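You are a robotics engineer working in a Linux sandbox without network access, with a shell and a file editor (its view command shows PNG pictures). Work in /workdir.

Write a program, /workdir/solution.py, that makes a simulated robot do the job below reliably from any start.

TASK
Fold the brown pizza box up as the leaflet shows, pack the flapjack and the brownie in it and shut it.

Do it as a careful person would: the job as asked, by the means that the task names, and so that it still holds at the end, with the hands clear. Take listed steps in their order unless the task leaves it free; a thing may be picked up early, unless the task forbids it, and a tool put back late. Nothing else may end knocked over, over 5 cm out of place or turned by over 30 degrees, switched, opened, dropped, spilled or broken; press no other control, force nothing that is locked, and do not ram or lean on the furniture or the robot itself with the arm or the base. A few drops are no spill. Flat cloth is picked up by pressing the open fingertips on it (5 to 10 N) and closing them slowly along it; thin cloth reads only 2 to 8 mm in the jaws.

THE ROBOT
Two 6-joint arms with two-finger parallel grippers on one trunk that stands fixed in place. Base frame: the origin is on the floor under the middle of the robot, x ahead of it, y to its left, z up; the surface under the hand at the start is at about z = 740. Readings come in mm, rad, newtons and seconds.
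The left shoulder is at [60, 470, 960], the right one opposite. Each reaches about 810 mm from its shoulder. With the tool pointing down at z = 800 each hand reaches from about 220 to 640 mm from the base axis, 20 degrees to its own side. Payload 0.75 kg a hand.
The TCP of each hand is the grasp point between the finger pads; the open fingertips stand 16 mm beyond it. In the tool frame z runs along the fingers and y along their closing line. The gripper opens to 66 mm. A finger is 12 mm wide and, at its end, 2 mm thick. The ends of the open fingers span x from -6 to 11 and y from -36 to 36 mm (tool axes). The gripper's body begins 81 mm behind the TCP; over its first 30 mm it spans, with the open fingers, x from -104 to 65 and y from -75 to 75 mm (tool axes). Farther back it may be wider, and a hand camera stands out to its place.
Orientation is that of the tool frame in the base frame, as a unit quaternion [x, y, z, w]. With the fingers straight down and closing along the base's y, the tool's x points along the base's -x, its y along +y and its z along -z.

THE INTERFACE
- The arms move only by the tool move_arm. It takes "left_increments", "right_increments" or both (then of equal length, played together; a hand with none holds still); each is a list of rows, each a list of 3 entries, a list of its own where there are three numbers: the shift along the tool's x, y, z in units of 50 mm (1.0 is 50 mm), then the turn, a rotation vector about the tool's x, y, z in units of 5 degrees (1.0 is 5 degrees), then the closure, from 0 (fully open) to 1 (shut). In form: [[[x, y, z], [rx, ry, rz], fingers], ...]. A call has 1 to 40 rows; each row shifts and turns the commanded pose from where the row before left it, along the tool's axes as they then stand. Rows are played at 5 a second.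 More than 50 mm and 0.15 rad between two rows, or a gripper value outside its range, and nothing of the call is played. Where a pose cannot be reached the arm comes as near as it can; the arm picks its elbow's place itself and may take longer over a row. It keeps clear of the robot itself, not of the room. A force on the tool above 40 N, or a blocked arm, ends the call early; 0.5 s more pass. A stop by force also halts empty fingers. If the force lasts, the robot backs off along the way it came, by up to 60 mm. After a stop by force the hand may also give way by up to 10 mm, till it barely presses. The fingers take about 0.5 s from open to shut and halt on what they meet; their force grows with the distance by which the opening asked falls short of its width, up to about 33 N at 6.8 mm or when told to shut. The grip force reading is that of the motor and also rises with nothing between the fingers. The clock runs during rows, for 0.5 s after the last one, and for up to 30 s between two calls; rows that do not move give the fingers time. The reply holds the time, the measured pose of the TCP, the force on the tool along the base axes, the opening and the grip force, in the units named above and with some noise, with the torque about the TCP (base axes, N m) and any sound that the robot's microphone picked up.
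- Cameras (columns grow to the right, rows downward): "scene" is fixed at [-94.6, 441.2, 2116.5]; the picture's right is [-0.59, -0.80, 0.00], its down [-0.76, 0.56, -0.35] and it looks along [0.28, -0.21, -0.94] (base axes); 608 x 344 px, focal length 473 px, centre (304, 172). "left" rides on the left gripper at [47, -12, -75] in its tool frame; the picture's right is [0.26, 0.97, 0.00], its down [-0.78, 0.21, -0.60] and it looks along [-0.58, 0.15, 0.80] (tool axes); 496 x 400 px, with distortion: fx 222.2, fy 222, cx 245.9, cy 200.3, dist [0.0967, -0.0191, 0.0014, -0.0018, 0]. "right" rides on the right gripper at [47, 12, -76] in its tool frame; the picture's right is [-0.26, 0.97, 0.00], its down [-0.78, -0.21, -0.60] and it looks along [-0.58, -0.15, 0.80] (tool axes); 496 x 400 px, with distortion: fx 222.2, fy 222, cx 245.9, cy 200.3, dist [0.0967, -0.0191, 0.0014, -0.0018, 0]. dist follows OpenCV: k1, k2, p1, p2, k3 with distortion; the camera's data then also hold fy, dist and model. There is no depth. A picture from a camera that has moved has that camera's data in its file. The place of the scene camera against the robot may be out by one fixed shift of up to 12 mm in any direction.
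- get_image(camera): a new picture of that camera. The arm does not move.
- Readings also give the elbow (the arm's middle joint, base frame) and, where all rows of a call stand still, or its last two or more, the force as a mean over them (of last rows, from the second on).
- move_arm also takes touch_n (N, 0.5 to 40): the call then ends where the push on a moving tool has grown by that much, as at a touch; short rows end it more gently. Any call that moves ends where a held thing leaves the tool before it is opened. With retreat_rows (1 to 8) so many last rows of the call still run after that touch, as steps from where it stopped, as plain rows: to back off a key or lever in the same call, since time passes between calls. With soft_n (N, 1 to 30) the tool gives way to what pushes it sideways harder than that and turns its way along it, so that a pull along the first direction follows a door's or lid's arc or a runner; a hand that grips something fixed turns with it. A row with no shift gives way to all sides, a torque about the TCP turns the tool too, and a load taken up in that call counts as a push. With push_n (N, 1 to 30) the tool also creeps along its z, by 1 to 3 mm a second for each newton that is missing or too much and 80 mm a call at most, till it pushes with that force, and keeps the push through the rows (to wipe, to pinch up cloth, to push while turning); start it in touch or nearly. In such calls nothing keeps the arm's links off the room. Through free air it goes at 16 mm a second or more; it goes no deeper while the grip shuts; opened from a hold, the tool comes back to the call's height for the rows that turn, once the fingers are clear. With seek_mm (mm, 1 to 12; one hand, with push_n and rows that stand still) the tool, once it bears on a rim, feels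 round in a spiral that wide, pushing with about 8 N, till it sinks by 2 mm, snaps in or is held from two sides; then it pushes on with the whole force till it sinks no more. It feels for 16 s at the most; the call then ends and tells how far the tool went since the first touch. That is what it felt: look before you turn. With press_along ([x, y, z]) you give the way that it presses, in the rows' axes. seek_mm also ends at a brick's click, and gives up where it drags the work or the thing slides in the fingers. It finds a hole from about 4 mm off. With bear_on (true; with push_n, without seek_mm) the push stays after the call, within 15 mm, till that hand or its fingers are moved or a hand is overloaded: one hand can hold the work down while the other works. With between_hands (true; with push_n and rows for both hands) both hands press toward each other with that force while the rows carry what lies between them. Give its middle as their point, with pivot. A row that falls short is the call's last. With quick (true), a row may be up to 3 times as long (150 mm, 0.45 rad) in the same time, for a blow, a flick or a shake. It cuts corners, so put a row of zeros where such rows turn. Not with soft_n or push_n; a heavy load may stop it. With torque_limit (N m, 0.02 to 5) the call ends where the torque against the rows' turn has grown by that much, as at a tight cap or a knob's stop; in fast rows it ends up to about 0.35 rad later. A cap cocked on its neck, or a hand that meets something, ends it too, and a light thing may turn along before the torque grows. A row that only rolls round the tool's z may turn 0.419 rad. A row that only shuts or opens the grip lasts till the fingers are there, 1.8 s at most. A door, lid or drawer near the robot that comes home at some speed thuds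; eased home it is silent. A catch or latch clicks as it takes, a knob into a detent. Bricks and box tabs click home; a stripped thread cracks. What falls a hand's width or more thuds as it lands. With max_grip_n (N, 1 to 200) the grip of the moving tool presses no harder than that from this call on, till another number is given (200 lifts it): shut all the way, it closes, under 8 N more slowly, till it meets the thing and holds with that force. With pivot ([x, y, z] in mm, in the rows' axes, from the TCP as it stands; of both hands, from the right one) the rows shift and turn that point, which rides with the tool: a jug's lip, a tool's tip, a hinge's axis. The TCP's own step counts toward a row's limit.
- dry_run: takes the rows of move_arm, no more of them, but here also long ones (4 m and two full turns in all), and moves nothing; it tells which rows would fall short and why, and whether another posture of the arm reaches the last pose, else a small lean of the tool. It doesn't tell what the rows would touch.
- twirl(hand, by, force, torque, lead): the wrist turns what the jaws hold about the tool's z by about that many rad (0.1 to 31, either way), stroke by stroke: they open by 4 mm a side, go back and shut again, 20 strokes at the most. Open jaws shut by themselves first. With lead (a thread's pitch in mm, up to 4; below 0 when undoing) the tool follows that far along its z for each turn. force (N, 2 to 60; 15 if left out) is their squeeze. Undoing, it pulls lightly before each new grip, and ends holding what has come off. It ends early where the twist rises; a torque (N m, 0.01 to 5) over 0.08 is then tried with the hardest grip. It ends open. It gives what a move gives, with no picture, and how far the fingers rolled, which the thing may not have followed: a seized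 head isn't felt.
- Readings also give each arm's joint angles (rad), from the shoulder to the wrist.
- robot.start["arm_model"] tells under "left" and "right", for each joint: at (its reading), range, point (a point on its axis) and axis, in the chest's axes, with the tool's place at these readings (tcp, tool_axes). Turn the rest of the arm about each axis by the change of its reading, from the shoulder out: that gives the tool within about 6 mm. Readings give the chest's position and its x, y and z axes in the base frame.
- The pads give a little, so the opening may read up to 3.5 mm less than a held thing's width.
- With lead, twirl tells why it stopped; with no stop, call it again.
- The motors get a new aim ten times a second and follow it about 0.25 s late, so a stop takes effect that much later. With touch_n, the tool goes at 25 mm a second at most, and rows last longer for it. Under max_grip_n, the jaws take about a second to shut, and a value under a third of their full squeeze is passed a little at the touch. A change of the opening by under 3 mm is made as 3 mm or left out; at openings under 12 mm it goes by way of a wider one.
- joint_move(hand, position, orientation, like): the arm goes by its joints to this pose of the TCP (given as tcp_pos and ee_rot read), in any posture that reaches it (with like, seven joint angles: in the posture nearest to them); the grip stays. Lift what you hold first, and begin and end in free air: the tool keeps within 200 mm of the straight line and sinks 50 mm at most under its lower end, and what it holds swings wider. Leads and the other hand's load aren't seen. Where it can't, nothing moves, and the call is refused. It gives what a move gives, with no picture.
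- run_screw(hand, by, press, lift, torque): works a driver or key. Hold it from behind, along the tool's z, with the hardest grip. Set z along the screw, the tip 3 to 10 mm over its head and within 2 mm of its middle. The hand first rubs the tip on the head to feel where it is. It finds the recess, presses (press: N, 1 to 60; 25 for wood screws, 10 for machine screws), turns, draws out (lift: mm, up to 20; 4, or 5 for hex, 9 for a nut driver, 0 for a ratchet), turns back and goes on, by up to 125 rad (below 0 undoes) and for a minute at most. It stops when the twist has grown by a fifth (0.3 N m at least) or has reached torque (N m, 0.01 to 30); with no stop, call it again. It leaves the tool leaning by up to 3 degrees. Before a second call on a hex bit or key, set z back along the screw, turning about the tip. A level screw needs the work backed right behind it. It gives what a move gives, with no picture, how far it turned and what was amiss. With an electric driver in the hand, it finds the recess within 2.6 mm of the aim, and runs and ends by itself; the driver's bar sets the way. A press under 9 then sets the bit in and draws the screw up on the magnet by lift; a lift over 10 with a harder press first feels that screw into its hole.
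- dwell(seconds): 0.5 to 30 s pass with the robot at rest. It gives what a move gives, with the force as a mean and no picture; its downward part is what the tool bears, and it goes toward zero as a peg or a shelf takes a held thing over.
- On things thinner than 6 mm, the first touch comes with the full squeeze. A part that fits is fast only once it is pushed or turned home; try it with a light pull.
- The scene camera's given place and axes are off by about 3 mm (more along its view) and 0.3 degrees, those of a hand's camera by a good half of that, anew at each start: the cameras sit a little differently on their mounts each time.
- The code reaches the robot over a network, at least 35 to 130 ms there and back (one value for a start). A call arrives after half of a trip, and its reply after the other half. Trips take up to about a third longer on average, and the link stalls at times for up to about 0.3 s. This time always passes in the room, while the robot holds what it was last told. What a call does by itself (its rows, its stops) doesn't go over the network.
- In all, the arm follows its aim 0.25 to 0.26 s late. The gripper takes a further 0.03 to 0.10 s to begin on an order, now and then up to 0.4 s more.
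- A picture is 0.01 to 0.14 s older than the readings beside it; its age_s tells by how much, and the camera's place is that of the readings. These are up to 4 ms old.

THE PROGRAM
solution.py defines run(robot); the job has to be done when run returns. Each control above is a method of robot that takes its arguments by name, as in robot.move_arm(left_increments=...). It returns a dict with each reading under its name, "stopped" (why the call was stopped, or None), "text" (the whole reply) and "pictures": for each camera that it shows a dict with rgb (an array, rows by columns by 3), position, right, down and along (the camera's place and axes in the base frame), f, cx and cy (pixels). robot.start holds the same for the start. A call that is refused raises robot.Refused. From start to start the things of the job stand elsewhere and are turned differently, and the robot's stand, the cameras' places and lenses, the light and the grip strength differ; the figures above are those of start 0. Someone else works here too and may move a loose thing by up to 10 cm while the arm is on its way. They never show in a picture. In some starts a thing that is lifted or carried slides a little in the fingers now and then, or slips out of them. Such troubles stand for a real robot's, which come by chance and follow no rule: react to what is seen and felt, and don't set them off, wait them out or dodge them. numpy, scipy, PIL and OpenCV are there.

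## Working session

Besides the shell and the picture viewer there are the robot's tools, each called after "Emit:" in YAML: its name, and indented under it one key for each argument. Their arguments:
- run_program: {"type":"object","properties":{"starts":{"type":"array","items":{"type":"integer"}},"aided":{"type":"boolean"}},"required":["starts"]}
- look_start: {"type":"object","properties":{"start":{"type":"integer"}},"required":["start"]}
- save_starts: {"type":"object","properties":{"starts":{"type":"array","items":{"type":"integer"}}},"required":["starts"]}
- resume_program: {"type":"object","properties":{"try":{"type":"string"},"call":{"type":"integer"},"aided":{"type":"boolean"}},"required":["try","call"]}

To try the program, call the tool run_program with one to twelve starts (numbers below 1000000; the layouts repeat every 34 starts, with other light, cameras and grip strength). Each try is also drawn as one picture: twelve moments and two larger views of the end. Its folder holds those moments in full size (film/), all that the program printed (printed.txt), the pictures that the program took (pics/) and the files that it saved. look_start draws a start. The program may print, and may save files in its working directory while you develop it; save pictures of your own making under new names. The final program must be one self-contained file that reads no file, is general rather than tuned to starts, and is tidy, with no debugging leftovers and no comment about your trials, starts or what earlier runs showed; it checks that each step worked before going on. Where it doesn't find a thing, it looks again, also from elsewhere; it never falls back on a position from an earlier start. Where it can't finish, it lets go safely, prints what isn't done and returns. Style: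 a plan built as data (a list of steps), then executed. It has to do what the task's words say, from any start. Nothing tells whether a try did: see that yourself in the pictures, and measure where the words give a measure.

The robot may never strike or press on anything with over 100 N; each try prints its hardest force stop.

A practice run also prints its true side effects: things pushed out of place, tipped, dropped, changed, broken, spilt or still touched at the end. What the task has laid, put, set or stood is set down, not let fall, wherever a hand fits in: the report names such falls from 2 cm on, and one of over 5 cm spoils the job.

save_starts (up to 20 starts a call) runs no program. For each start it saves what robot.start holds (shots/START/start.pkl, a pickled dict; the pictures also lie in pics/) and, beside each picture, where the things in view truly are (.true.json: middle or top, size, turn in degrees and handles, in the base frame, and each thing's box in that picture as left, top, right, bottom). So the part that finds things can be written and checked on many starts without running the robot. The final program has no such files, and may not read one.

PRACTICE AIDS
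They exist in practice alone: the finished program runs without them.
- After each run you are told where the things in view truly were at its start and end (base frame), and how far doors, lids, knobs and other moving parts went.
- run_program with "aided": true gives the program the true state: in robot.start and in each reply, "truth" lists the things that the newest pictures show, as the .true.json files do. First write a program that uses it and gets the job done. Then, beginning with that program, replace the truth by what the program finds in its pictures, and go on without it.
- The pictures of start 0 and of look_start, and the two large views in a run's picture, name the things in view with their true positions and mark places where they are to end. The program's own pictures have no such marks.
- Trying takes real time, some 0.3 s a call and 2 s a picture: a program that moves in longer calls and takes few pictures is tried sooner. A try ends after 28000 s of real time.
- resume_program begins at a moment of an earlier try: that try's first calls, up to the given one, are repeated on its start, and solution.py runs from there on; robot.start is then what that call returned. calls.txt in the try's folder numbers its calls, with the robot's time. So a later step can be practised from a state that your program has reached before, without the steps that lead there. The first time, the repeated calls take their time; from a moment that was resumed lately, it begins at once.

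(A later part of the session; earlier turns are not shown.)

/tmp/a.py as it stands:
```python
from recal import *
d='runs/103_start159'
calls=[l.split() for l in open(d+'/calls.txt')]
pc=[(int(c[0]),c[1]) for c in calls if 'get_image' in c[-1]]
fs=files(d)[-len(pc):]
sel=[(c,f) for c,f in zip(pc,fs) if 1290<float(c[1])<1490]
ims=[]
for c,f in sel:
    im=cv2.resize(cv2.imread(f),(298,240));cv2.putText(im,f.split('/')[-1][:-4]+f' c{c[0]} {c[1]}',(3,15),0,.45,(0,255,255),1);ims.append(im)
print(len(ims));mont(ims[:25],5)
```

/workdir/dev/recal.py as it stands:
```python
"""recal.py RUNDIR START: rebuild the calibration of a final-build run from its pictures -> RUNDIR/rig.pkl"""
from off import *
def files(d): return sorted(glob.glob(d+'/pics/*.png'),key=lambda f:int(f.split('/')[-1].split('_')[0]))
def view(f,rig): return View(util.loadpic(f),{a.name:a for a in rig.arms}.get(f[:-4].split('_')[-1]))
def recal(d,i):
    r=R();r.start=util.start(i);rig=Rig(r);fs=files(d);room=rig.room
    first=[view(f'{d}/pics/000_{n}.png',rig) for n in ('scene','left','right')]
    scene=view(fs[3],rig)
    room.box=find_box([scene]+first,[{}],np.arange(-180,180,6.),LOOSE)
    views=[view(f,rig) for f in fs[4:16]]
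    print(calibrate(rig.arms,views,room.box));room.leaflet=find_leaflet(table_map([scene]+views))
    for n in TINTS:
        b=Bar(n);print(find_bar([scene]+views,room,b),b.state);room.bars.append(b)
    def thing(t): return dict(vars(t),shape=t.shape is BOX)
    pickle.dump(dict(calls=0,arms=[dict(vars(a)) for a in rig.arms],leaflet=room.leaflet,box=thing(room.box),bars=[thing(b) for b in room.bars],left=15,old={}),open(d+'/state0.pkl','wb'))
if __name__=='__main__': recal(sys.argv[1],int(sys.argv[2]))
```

View /tmp/m.png

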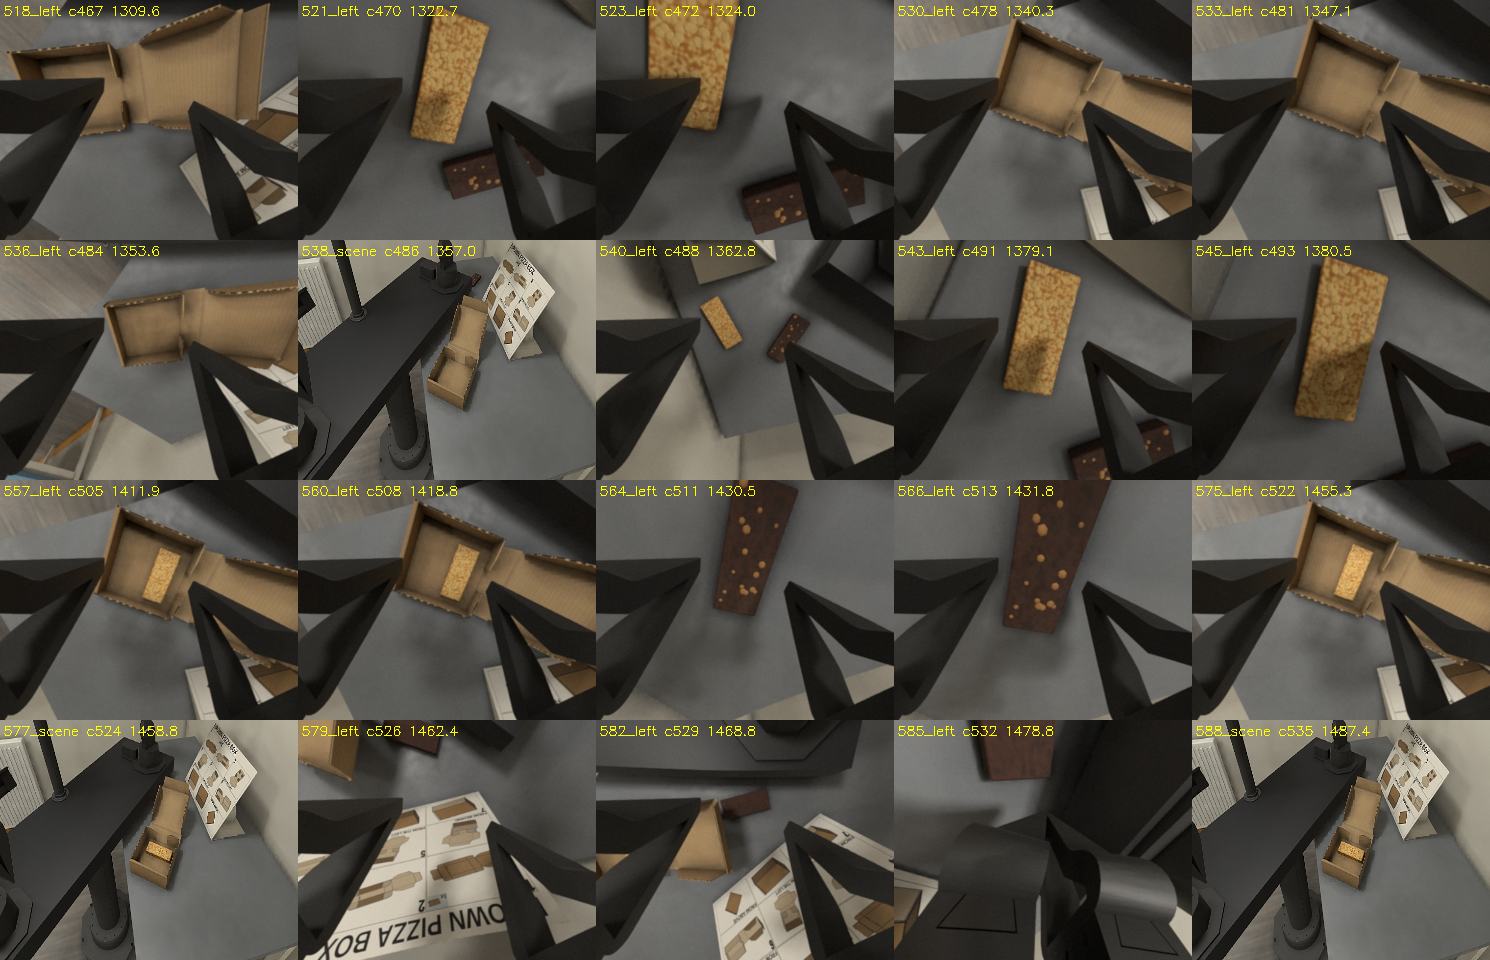

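```bash
cd /workdir && sed -i 's/1290<float(c\[1\])<1490/1465<float(c[1])<1600/; s/ims\[:25\],5/ims[:20],5/' /tmp/a.py; ./py /tmp/a.py; awk '$2>1425 && $2<1500' runs/103_start159/calls.txt | tr '\n' '|'; grep -n "def likeliest_places" -A34 src/d_vision.py | cut -d- -f2-;  grep -n "def coverage" -A14 src/d_vision.py | cut -d- -f2-; grep -n "def find_bar" -A26 src/d_vision.py | cut -d- -f2-; grep -n "def of_bar" -A22 src/d_vision.py | cut -d- -f2-
```

```text
19
510 1430.4 s move_arm|511 1430.5 s get_image|512 1431.7 s move_arm|513 1431.8 s get_image|514 1433.2 s move_arm|515 1436.4 s move_arm|516 1438.7 s move_arm|517 1446.1 s move_arm|518 1447.7 s move_arm|519 1449.9 s move_arm|520 1451.9 s move_arm|521 1455.2 s move_arm|522 1455.3 s get_image|523 1458.6 s move_arm|524 1458.8 s get_image|525 1462.3 s move_arm|526 1462.4 s get_image|527 1465.5 s move_arm|528 1468.7 s move_arm|529 1468.8 s get_image|530 1471.5 s move_arm|531 1478.7 s move_arm|532 1478.8 s get_image|533 1483.7 s move_arm|534 1487.3 s move_arm|535 1487.4 s get_image|536 1490.6 s move_arm|537 1490.7 s get_image|538 1493.3 s move_arm|539 1497.7 s move_arm|540 1497.8 s get_image|280:def likeliest_places(views, room, bar):
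    """For each of a bar's shapes, the place on the table where the views show most of it, if they show enough."""
    cells = with_column(MAP.reshape(-1, 2), TABLE)
    deep, along, _ = apply(inv(room.leaflet), cells).T
    beyond = (deep > -5) & (abs(along) < LEAFLET_WIDTH / 2 + deep / 3) | (room.support(cells) < -25)
    for shape in bar.shapes:
        layers = [view.from_above(view.alike, shape.thickness / 2 + 6) for view in views]
        evidence = np.nansum(layers, 0) / np.isfinite(layers).sum(0).clip(1)
        evidence[beyond.reshape(evidence.shape)] = -1
        stencil = footprint_stencil(shape, {}, 16)
        score, *place = best_places(evidence.astype(np.float32), stencil, np.arange(-90, 90, 6.), 1, (0, 0))[0]
        if score > .9:
            yield place


def coverage(view, guess):
    """How much of a bar a guess covers once it is fitted. One on its edge has to be plain to see to count."""
    fit = fit_outline(view, guess.shape, guess.state, guess.cov, TIGHT, NARROW)
    covered = view.alike[(view.silhouette(guess.shape, fit.state, fit.camera) > 0) & np.isfinite(view.alike)]
    if guess.shape is BAR:
        return covered.sum()
    return .8 * covered.sum() if covered.sum() > covered.size / 2 else -np.inf


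def find_bar(views, room, bar):
    """Look for a bar in the views. Tells whether a hand's camera shows it."""
    views = [view.of_bar(bar, room.box) for view in views]
    guesses = [Thing(shape, at).roughly(8, 6) for at in likeliest_places(views, room, bar) for shape in bar.shapes]
    found = max(guesses, key=lambda guess: coverage(views[-1], guess), default=None)
    for view in views if found else ():
        fit = fit_outline(view, found.shape, found.state, found.cov, TIGHT, NARROW)
        if view.arm and fit.hits >= 20 and fit.share > .55:
            found.state, found.cov, bar.shape, bar.lost = fit.state, fit.cov, found.shape, False
            room.put(bar, fit.state[:3])
    return not bar.lost
295:def coverage(view, guess):
    """How much of a bar a guess covers once it is fitted. One on its edge has to be plain to see to count."""
    fit = fit_outline(view, guess.shape, guess.state, guess.cov, TIGHT, NARROW)
    covered = view.alike[(view.silhouette(guess.shape, fit.state, fit.camera) > 0) & np.isfinite(view.alike)]
    if guess.shape is BAR:
        return covered.sum()
    return .8 * covered.sum() if covered.sum() > covered.size / 2 else -np.inf


def find_bar(views, room, bar):
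    """Look for a bar in the views. Tells whether a hand's camera shows it."""
    views = [view.of_bar(bar, room.box) for view in views]
    guesses = [Thing(shape, at).roughly(8, 6) for at in likeliest_places(views, room, bar) for shape in bar.shapes]
    found = max(guesses, key=lambda guess: coverage(views[-1], guess), default=None)
    for view in views if found else ():
304:def find_bar(views, room, bar):
    """Look for a bar in the views. Tells whether a hand's camera shows it."""
    views = [view.of_bar(bar, room.box) for view in views]
    guesses = [Thing(shape, at).roughly(8, 6) for at in likeliest_places(views, room, bar) for shape in bar.shapes]
    found = max(guesses, key=lambda guess: coverage(views[-1], guess), default=None)
    for view in views if found else ():
        fit = fit_outline(view, found.shape, found.state, found.cov, TIGHT, NARROW)
        if view.arm and fit.hits >= 20 and fit.share > .55:
            found.state, found.cov, bar.shape, bar.lost = fit.state, fit.cov, found.shape, False
            room.put(bar, fit.state[:3])
    return not bar.lost


def calibrate(arms, views, blank):
    """Find joint offsets and camera mounts by which all hand views agree on the flat blank. Tells whether they do."""
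    joints, camera, seat = [1, .4, .55, 3, 1.8, 3], [1.3, 1.3, 3, .15, .15, .15], [4.5, 4.5, 1.5, .25, .25]
    spread = np.r_[np.tile(joints + camera + seat, 2), 30, 30, 6]
    place = blank.state[:3].copy()
    x = np.zeros(len(spread))

    def adopt(x):
        for arm, part in zip(arms, x[:-3].reshape(2, -1)):
            arm.offset, arm.camera = part[:6].copy(), arm.mount @ from_vector(part[6:12])
            arm.seat = shift(*arm.shoulder) @ from_vector(np.r_[part[12:], 0]) @ shift(*-arm.shoulder)
        blank.expect_place(place + x[-3:], .01, .001)

    def misfits(x):
31:    def of_bar(self, bar, box):
        """A copy in which this bar is browner than card, and the raised panels of the box are blacked out."""
        view, lit = copy(self), self.light > self.dark
        grey = np.percentile(self.brown[lit], 15)
        logs = np.log(cv2.GaussianBlur(self.rgb, (0, 0), 1) + 4)
        *weights, constant = TINTS[bar.name]
        tint = (logs - np.median(logs[lit & (self.brown <= grey + .01)], 0)) @ weights + constant
        view.alike = ndimage.grey_closing(np.minimum(vote(tint, .5, .3), vote(self.brown, grey + .06, .03)), 3)
        view.brown = self.brown + .04 * cv2.GaussianBlur(view.alike, (0, 0), .6)
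        view.light = np.where(self.brown > grey + .08, np.maximum(self.light, self.dark + 1), self.light)
        for outline in BOX.outlines(box.state):
            if outline[:, 2].max() > TABLE + 20:
                view.hide(outline, self.pose)
        view.alike[view.light <= view.dark] = np.nan
        return view

    def hide_balls(self, balls):
        around = unit(grid(*[(-1, 0, 1)] * 3))
        for ball in placed(inv(self.pose), balls):
            if ball[2] > 1.5 * ball[3]:
                self.hide(ball[:3] + ball[3] * around, np.eye(4))

    @property
```

View /tmp/m.png

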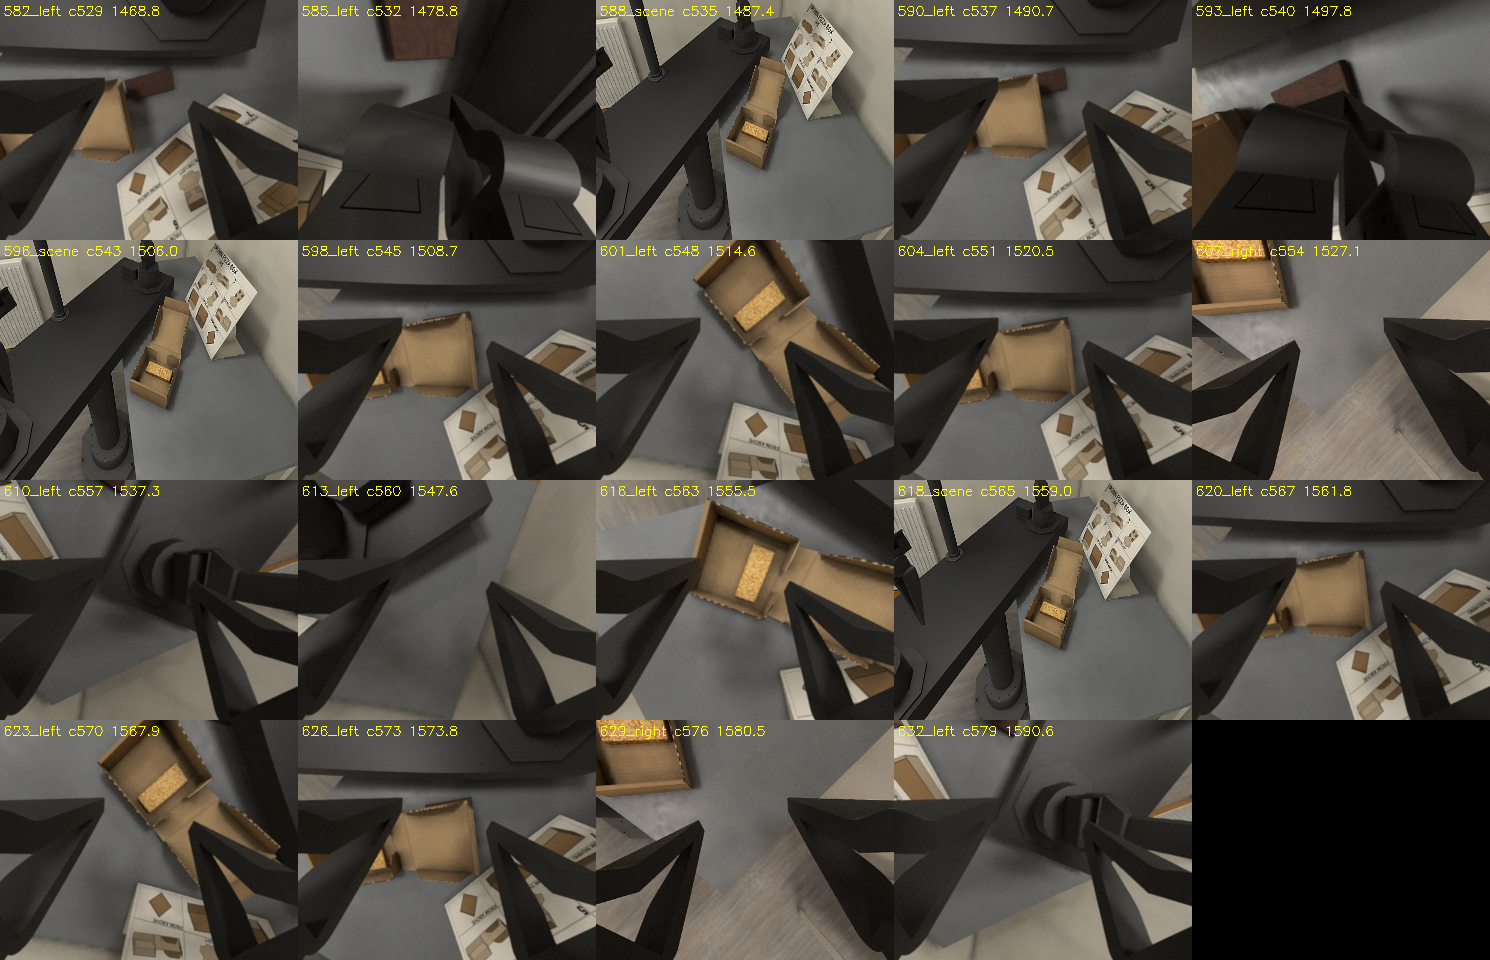

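```bash
cd /workdir; sed -n 1,222p src/e_rig.py; sed -n 149,166p src/c_box.py
```

```text
# ---------------------------------------------------------------- the room and moving about in it


class Room:
    """Where everything is."""

    def __init__(self, shoulders):
        self.shoulders = np.array(shoulders)
        self.leaflet = None            # a frame at the middle of its lower edge, x toward the wall
        self.box, self.bars = None, []
        self.cut_off = [np.zeros(3)]   # places on the table to which no way was found

    def clearance(self, balls, low=False):
        """The gap between each ball and the robot's mount, the leaflet and the wall. Low ones pass under the plate."""
        x, y, z, r = np.moveaxis(balls, -1, 0)
        aside = np.hypot(x - self.shoulders[0, 0], abs(y) - abs(self.shoulders[0, 1]))
        plate = np.max([x - PLATE_FRONT, z - PLATE_TOP, abs(y) - PLATE_END], 0)
        gap = np.minimum(plate, np.maximum(aside - 95, z - self.shoulders[0, 2] - 50))
        gap = np.where(low, np.hypot(x, y) - PLATE_FRONT, gap)
        if self.leaflet is None:
            return np.minimum(gap, z - TABLE - LEAFLET_HEIGHT - 10) - r
        deep, along, high = np.moveaxis(apply(inv(self.leaflet), balls[..., :3]), -1, 0)
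        board = np.maximum(high * sin(LEAFLET_LEAN) - deep * cos(LEAFLET_LEAN),
                           np.maximum(abs(along) - LEAFLET_WIDTH / 2, high - LEAFLET_HEIGHT))
        return np.minimum(gap, np.minimum(board - 10, TABLE_BACK - deep)) - r

    def support(self, points):
        """How far inside the table's edges these points lie."""
        deep, along, _ = np.moveaxis(apply(inv(self.leaflet), points), -1, 0)
        return np.minimum(np.minimum(deep - TABLE_FRONT, TABLE_BACK - deep), TABLE_END - abs(along))

    def put(self, bar, place):
        """Note where a bar lies, and whether that is on the card."""
        bar.expect_place(place, 4, 2)
        flat = [outline[:, :2].astype(np.float32) for outline in BOX.outlines(self.box.state)
                if outline[:, 2].max() < TABLE + 12]
        points = apply(bar.pose, with_column(.8 * bar.shape.border[0], 0))[:, :2]
        bar.height = CARD * any(cv2.pointPolygonTest(outline, point, False) > 0 for outline in flat for point in points)

    def loose_balls(self, but=None):
        things = [thing for thing in [self.box] + self.bars if thing not in (None, but)]
        return np.vstack([[0, 0, 0, 0]] + [thing.balls() for thing in things])


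def search_way(start, target, clear):
    """Postures from start to target with clear ways between them, found by growing branches from both ends; or None."""
    random, trees = np.random.default_rng(0), ([[start]], [[target]])
    for k in range(1200):
        own, other = trees[k % 2], trees[1 - k % 2]
        aim = np.clip((start + target) / 2 + random.normal(size=6) * [30, 30, 35, 50, 25, 70], *LIMITS)
        branch = min(own, key=lambda branch: norm(branch[-1] - aim))
        new = branch[-1] + 25 * unit(aim - branch[-1])
        if clear(branch[-1], new):
            own.append(branch + [new])
            near = min(other, key=lambda branch: norm(branch[-1] - new))
            if clear(new, near[-1]):
                rest = (own[-1] + near[::-1])[::1 - k % 2 * 2]
                stops = [rest.pop(0)]
                while rest:
                    farthest = next((n for n in range(len(rest) - 1, 0, -1) if clear(stops[-1], rest[n])), 0)
                    stops, rest = stops + [rest[farthest]], rest[farthest + 1:]
                return stops
    return None


class Rig:
    """Both arms, their cameras and the room."""

    def __init__(self, robot):
        self.robot = robot
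        self.arms = [Arm(name, robot.start) for name in ('left', 'right')]
        self.room = Room([arm.shoulder for arm in self.arms])
        self.heard, self.doubts = '', []

    def other(self, arm):
        return self.arms[arm is self.arms[0]]

    def take(self, reply):
        """Note the readings, and give the reason if the call ended early."""
        short = re.search(r'(\w+) hand out of reach.*', reply['text'])
        for arm in self.arms:
            arm.read(reply)
            if reply['stopped']:
                arm.sent = arm.command(arm.q)      # a stop leaves the arm held where it is
            elif short:
                arm.sent = arm.command(arm.q, -arm.force)      # a row that falls short leaves it pressing
                arm.balks += [arm.q] * (arm.name == short[1])
        self.heard += ''.join(line for line in reply['text'].splitlines() if line.startswith('heard'))
        return reply['stopped'] or short and short[0]

    def play(self, aims, **options):
        """Lead the arms through their lists of aims, together. Where fingers only lose touch, they carry on."""
        count, done, stops = max(map(len, aims.values())), 0, 0
        aims = {arm: own + [arm.aim(arm.goal)] * (count - len(own)) for arm, own in aims.items()}
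        while done < count:
            rows, served = {arm.name + '_increments': [] for arm in aims}, []
            while done < count:
                parts = max(len(between(arm.sent, own[done][0], 48, 8.3)) for arm, own in aims.items())
                if len(served) + parts > 40:
                    break
                for arm, own in aims.items():
                    rows[arm.name + '_increments'] += arm.rows(*own[done], parts)
                served, done = served + [done] * parts, done + 1
            carrying = any(arm.holds_bar for arm in aims)
            stopped = self.take(self.robot.move_arm(**rows, **options))
            if stopped:
                if 'held thing left' not in stopped or carrying or stops > 5:
                    raise Trouble(stopped)
                row = re.search(r'row (\d+)', stopped)
                done, stops = served[min(int(row[1]), len(served)) - 1 if row else -1], stops + 1

    def go(self, arm, ways, within=np.eye(4), **options):
        self.play({arm: arm.aims([way.within(within) for way in ways])}, **options)

    def wait(self, seconds):
        self.take(self.robot.dwell(seconds=seconds))

    def look(self, arm=None):
        name = arm.name if arm else 'scene'
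        view = View(self.robot.get_image(camera=name)['pictures'][name], arm)
        for other in self.arms:
            if other is not arm:
                view.hide_balls(other.balls(other.q, other.width))
        return view

    def room_for(self, arm, q, gap, bar=None, grip=None):
        """How near the arm, and the bar that it holds in that grip, come to anything at each of these postures."""
        balls, other, caught = arm.balls(q, gap), self.other(arm), np.inf
        if bar:
            carried = arm.forward(q) @ inv(grip)
            balls = np.concatenate([placed(carried, CARRIED_BALLS), balls], -2)
            caught = np.maximum(self.room.support(carried[:, :3, 3]) - 25, 0)      # by the table, should it slip
        near = np.minimum(caught, apart(balls, other.balls(other.q, other.gap)).min(-1) - 10)
        outer = balls[..., :-UPPER_ARM_BALLS, :]
        things = np.minimum(apart(outer, self.room.loose_balls(bar)), outer[..., 2] - outer[..., 3] - TABLE)
        return np.minimum(near, np.minimum(things, self.room.clearance(outer)).min(-1))

    def route(self, arm, start, target, gap, *load):
        """A clear way in joint space from one posture to another, or None."""
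        def rising(q, by):
            """Postures that lead straight up from one."""
            heights = np.linspace(0, by, int(by / 70) + 2)[1:]
            ups, spare = arm.solve(shift(z=heights) @ arm.forward(q))
            return [up if able else q - [0, h / 12, 0, 0, 0, 0] for up, able, h in zip(ups, spare > 0, heights)]

        def through(stops):
            return np.vstack([arm.swing(a, b) for a, b in zip(stops, stops[1:])])

        def clear(*stops):
            path = through(stops)
            near_ends = (at_ends + cdist(path, [start, target]) / 2).min(1)
            needed = np.maximum(min(margin, *at_ends), np.minimum(near_ends, 6))
            return arm.slack(path).min() > slack and (self.room_for(arm, path, gap, *load) >= needed).all()

        at_ends = self.room_for(arm, np.array([start, target]), gap, *load) - 3
        slack = min(0, arm.slack(start), arm.slack(target)) - 6
        home = self.home(arm)
        middles = [rising((start + target) / 2, height)[-1:] for height in (25, 60, 140)]
        overhead = [np.r_[q[0], home[1:5], q[5]] for q in (start, target)]
        options = [[], *middles] + [rising(start, h) + rising(target, h)[::-1] for h in (50, 120)]
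        options += [rising(start, up) + vias + rising(target, down)[::-1] for up, down in grid(*[(10, 80, 200)] * 2)
                    for vias in (middles[-1], [home], overhead)]
        for margin, vias in itertools.product((20, 10), options):
            if clear(start, *vias, target):
                return through([start, *vias, target])
        stops = search_way(start, target, clear)
        if stops or min(norm(start - home), norm(target - home)) < 10:
            return stops and through(stops)
        legs = [self.route(arm, *ends, gap, *load) for ends in ((start, home), (home, target))]
        return None if any(leg is None for leg in legs) else np.vstack(legs)

    def travel(self, arm, target, gap=None, *load):
        """Bring a hand through free air to a posture."""
        arm.gap = arm.gap if gap is None else gap
        path = self.route(arm, arm.goal, target, arm.gap, *load)
        if path is None:
            raise Trouble(f'no clear way for the {arm.name} hand')
        try:
            self.play({arm: [arm.aim(q) for q in path]})
        finally:
            arm.sync()

    def travel_to(self, arm, pose, gap=None, *load):
        q, slack = arm.solve(pose)
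        if slack < -10:
            raise Trouble(f'the {arm.name} hand cannot reach')
        self.travel(arm, q, gap, *load)

    @staticmethod
    def home(arm):
        return np.array([-10 * arm.side, -25, 95, 0, 85, 0])

    def go_home(self, arm):
        if abs(arm.goal - self.home(arm)).max() > 5:
            self.travel(arm, self.home(arm))

    def withdraw(self):
        """Let go, draw the fingers back the way they point, and take both arms home."""
        arms = sorted(self.arms, key=lambda arm: -arm.tip[2, 3])
        busy = [arm for arm in arms if self.room_for(arm, arm.q[None], arm.width)[0] < 15 or arm.width > arm.gap + 1]
        for arm in arms:
            arm.goal, arm.load = arm.q, np.zeros(3)
        for arm in busy:
            arm.gap = OPEN if arm.width > 6 else 24 * (arm.width > 1)
        if busy:
            self.play({arm: [arm.aim(arm.goal)] * 3 for arm in busy}, max_grip_n=FULL_GRIP)
        for arm in busy:
            for back in (shift(z=25) @ arm.tip @ shift(z=-65), shift(z=70) @ arm.tip, arm.tip @ shift(z=-40)):
                if arm.solve(back)[1] > -8:
                    self.go(arm, [Way(back, arm.gap, pace=12)])
                    break
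        for arm in arms:
            self.go_home(arm)

    def recover(self):
        """Withdraw, and try again if something stops a hand on its way."""
        for _ in range(3):
            with suppress(Trouble):
                return self.withdraw()
        raise Trouble('the hands are not free')
class Bar(Thing):
    def __init__(self, name):
        super().__init__(BAR, (400, 0, 0))
        self.name = name
        self.lost = True               # it may lie elsewhere
        self.height = 0.0              # of what it lies on
        self.parking = PARKING
        self.handed_on = False         # it has been laid down for the other arm to take
        self.fallen = False            # it has slipped out of a hand and has not been laid down since

    @property
    def shapes(self):
        """The ways in which it may have come to rest."""
        return [BAR, BAR_ON_EDGE] if self.fallen else [BAR]

    @property
    def pose(self):
        return shift(z=self.height) @ super().pose
```

```bash
cd /workdir && md5sum solution.py dev/solution_103.py && wc -l solution.py src/*.py && ls
```

```text
37a7d1d07d0d2b5cb5d91f7c2eebe684  solution.py
37a7d1d07d0d2b5cb5d91f7c2eebe684  dev/solution_103.py
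  2565 solution.py
   119 src/a_geometry.py
   210 src/b_arm.py
   166 src/c_box.py
   347 src/d_vision.py
   269 src/e_rig.py
   188 src/f_roles.py
   508 src/g_steps.py
   143 src/h_plan.py
   131 src/i_look.py
    68 src/j_move.py
   315 src/k_bars.py
   101 src/l_run.py
  5130 total
dev
log.txt
pics
py
runs
shots
solution.py
src
start0
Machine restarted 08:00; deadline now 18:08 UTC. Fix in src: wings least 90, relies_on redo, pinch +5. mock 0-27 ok
mock 34/34 ok with wing fix
run 102 (DEV, aided 147,55, injected redo): both shut. solution.py is DEV -> dev/b.sh
final build dev/solution_103.py -> run 150-161
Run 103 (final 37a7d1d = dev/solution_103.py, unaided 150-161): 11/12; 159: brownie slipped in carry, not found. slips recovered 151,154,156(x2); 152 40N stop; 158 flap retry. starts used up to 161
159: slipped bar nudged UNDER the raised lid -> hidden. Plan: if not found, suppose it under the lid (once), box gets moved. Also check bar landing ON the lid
```

```bash
cd /workdir && cat src/i_look.py
```

```text
# ---------------------------------------------------------------- keeping track of the things

ASIDE = [(0, 0), (-130, 0), (0, 130), (0, -130)]       # where to look from, one after another
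CLEAR_LEAD = 120                       # pixels by which one guess has to beat the others
WORK_MIDDLE = np.array([400, 100, TABLE])


def varied(postures, count, start):
    """So many postures that differ as much as can be, in a handy order."""
    weight = np.array([2, 2, 2, 1, 1.5, .7])
    chosen = [postures[norm(postures - start, axis=1).argmin()]]
    while len(chosen) < count:
        chosen.append(postures[cdist(postures * weight, np.array(chosen) * weight).min(1).argmax()])
    tours = [[chosen[0], *rest] for rest in itertools.permutations(chosen[1:])]
    return min(tours, key=lambda tour: norm(np.diff(tour, axis=0), axis=1).sum())


def look_around(rig, target, count):
    """Views of the target, so many from each hand."""
    views = []
    for arm in rig.arms:
        for far in range(380, 700, 50):
            postures = rig.viewpoints(arm, target, [far, far + 60], [0, 15, 28, 40, 50])
            if len(postures) > 60:
                break
        for q in varied(postures, count, arm.goal) if len(postures) else []:
            with suppress(Trouble):
                rig.travel(arm, q, OPEN)
                views.append(rig.look(arm))
        rig.go_home(arm)
    return views


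def survey(rig, bars):
    """Find the blank, calibrate both arms on it, and find the leaflet and the bars."""
    room, pictures = rig.room, rig.robot.start['pictures']
    first = [View(pictures['scene'])] + [View(pictures[arm.name], arm) for arm in rig.arms]
    for arm in sorted(rig.arms, key=lambda arm: -arm.tip[2, 3]):
        rig.go_home(arm)
    for attempt in range(3):
        scene = rig.look()
        views = look_around(rig, WORK_MIDDLE, 2) if attempt else first
        room.box = find_box([scene] + views, [{}], np.arange(-180, 180, 6.), LOOSE)
        if room.box:
            views = look_around(rig, apply(room.box.pose, np.array([[0, 20, 0]]))[0], 6)
            if calibrate(rig.arms, views, room.box):
                room.leaflet = find_leaflet(table_map([scene] + views))
                if room.leaflet is not None:
                    break
    else:
        raise Trouble('the blank and the leaflet were not both found')
    rig.wait(.5)
    for arm in rig.arms:
        arm.sync()
    for bar in bars:
        if not find_bar([scene] + views, room, bar):
            seek_bar(rig, bar)
        room.bars.append(bar)


def seek_bar(rig, bar):
    """Look for a lost bar where the scene's camera suggests, where it last was, and then along the table.

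    Only from straight above can one that stands on its edge be told from one that lies flat.
    """
    room = rig.room
    targets = [np.r_[x, y, TABLE] for x, y, _ in likeliest_places([rig.look().of_bar(bar, room.box)], room, bar)]
    for target in [*targets, bar.pose[:3, 3], *apply(room.leaflet, grid([-230], (-250, 0, -500, 250, 500), [0]))]:
        with suppress(Trouble):
            if find_bar([rig.look_over(target, height=380)], room, bar):
                bar.lost = bar.fallen and norm(bar.pose[:3, 3] - target) > 60
                if not bar.lost or find_bar([rig.look_over(bar.pose[:3, 3], height=380)], room, bar):
                    return
    raise Trouble(f'the {bar.name} was not found')


def miss_bars(view, room):
    """Note the bars that ought to show in a view and do not."""
    for bar in room.bars:
        belief = bar.roughly(4, 2)
        fit = fit_outline(view.of_bar(bar, room.box), bar.shape, belief.state, belief.cov, TIGHT, NARROW)
        bar.lost |= fit.due > 25 and (fit.share < .4 or norm(fit.state[:2] - bar.state[:2]) > 10)


def seek_box(rig, guesses):
    """Find the box anew, folded as in one of the guesses."""
    box = rig.room.box
    for aside in ASIDE:
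        views = [rig.look(), rig.look_over(apply(box.pose, np.array([[0, 60, 0]]))[0], aside, 450)]
        yaws = box.state[2] + np.arange(-60, 61, 6.)
        found = find_box(views, [box.angles | guess for guess in guesses], yaws, TIGHT)
        if found:
            return box.expect_place(found.state[:3], 8, 3)
    raise Trouble('the box was not found')


def inspect(rig, guesses, focus=(0, 0), beside=(0, 0)):
    """Find out by looking where the box lies, which guess about its angles holds, and how large they are.

    Where the pictures do not tell the guesses apart, the first is taken.
    """
    box = rig.room.box
    for attempt, least_share in enumerate((.72, .6)):
        beliefs, scores, seen = [], np.zeros(len(guesses)), False
        scores[0] = CLEAR_LEAD / 2
        for guess in guesses:
            belief = box.roughly(10, 3, 3)
            belief.expect_angles(guess, 12)
            beliefs.append(belief)
        for aside in ASIDE[:3]:
            view = rig.look_over(apply(box.pose, np.array([[*focus, 0]]))[0], np.add(beside, aside))
            fits = [fit_outline(view, BOX, belief.state, belief.cov, TIGHT, WIDE[2:]) for belief in beliefs]
            if max(fit.share for fit in fits) < least_share:
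                continue
            for belief, fit in zip(beliefs, fits):
                belief.state, belief.cov = fit.state, fit.cov
            surest = max(fits, key=lambda fit: fit.share)
            scores += view.agreement(BOX, [np.r_[surest.state[:3], fit.state[3:]] for fit in fits], surest.camera)
            best, seen = beliefs[scores.argmax()], True
            rivals = [score for score, belief in zip(scores, beliefs) if abs(belief.state - best.state).max() > 25]
            if scores.max() > max(rivals, default=0) + CLEAR_LEAD:
                break
        if seen:
            box.state, box.cov = best.state, best.cov
            miss_bars(view, rig.room)
            return
        if attempt == 0:
            seek_box(rig, guesses)
    raise Trouble('the box does not look as it should')
```

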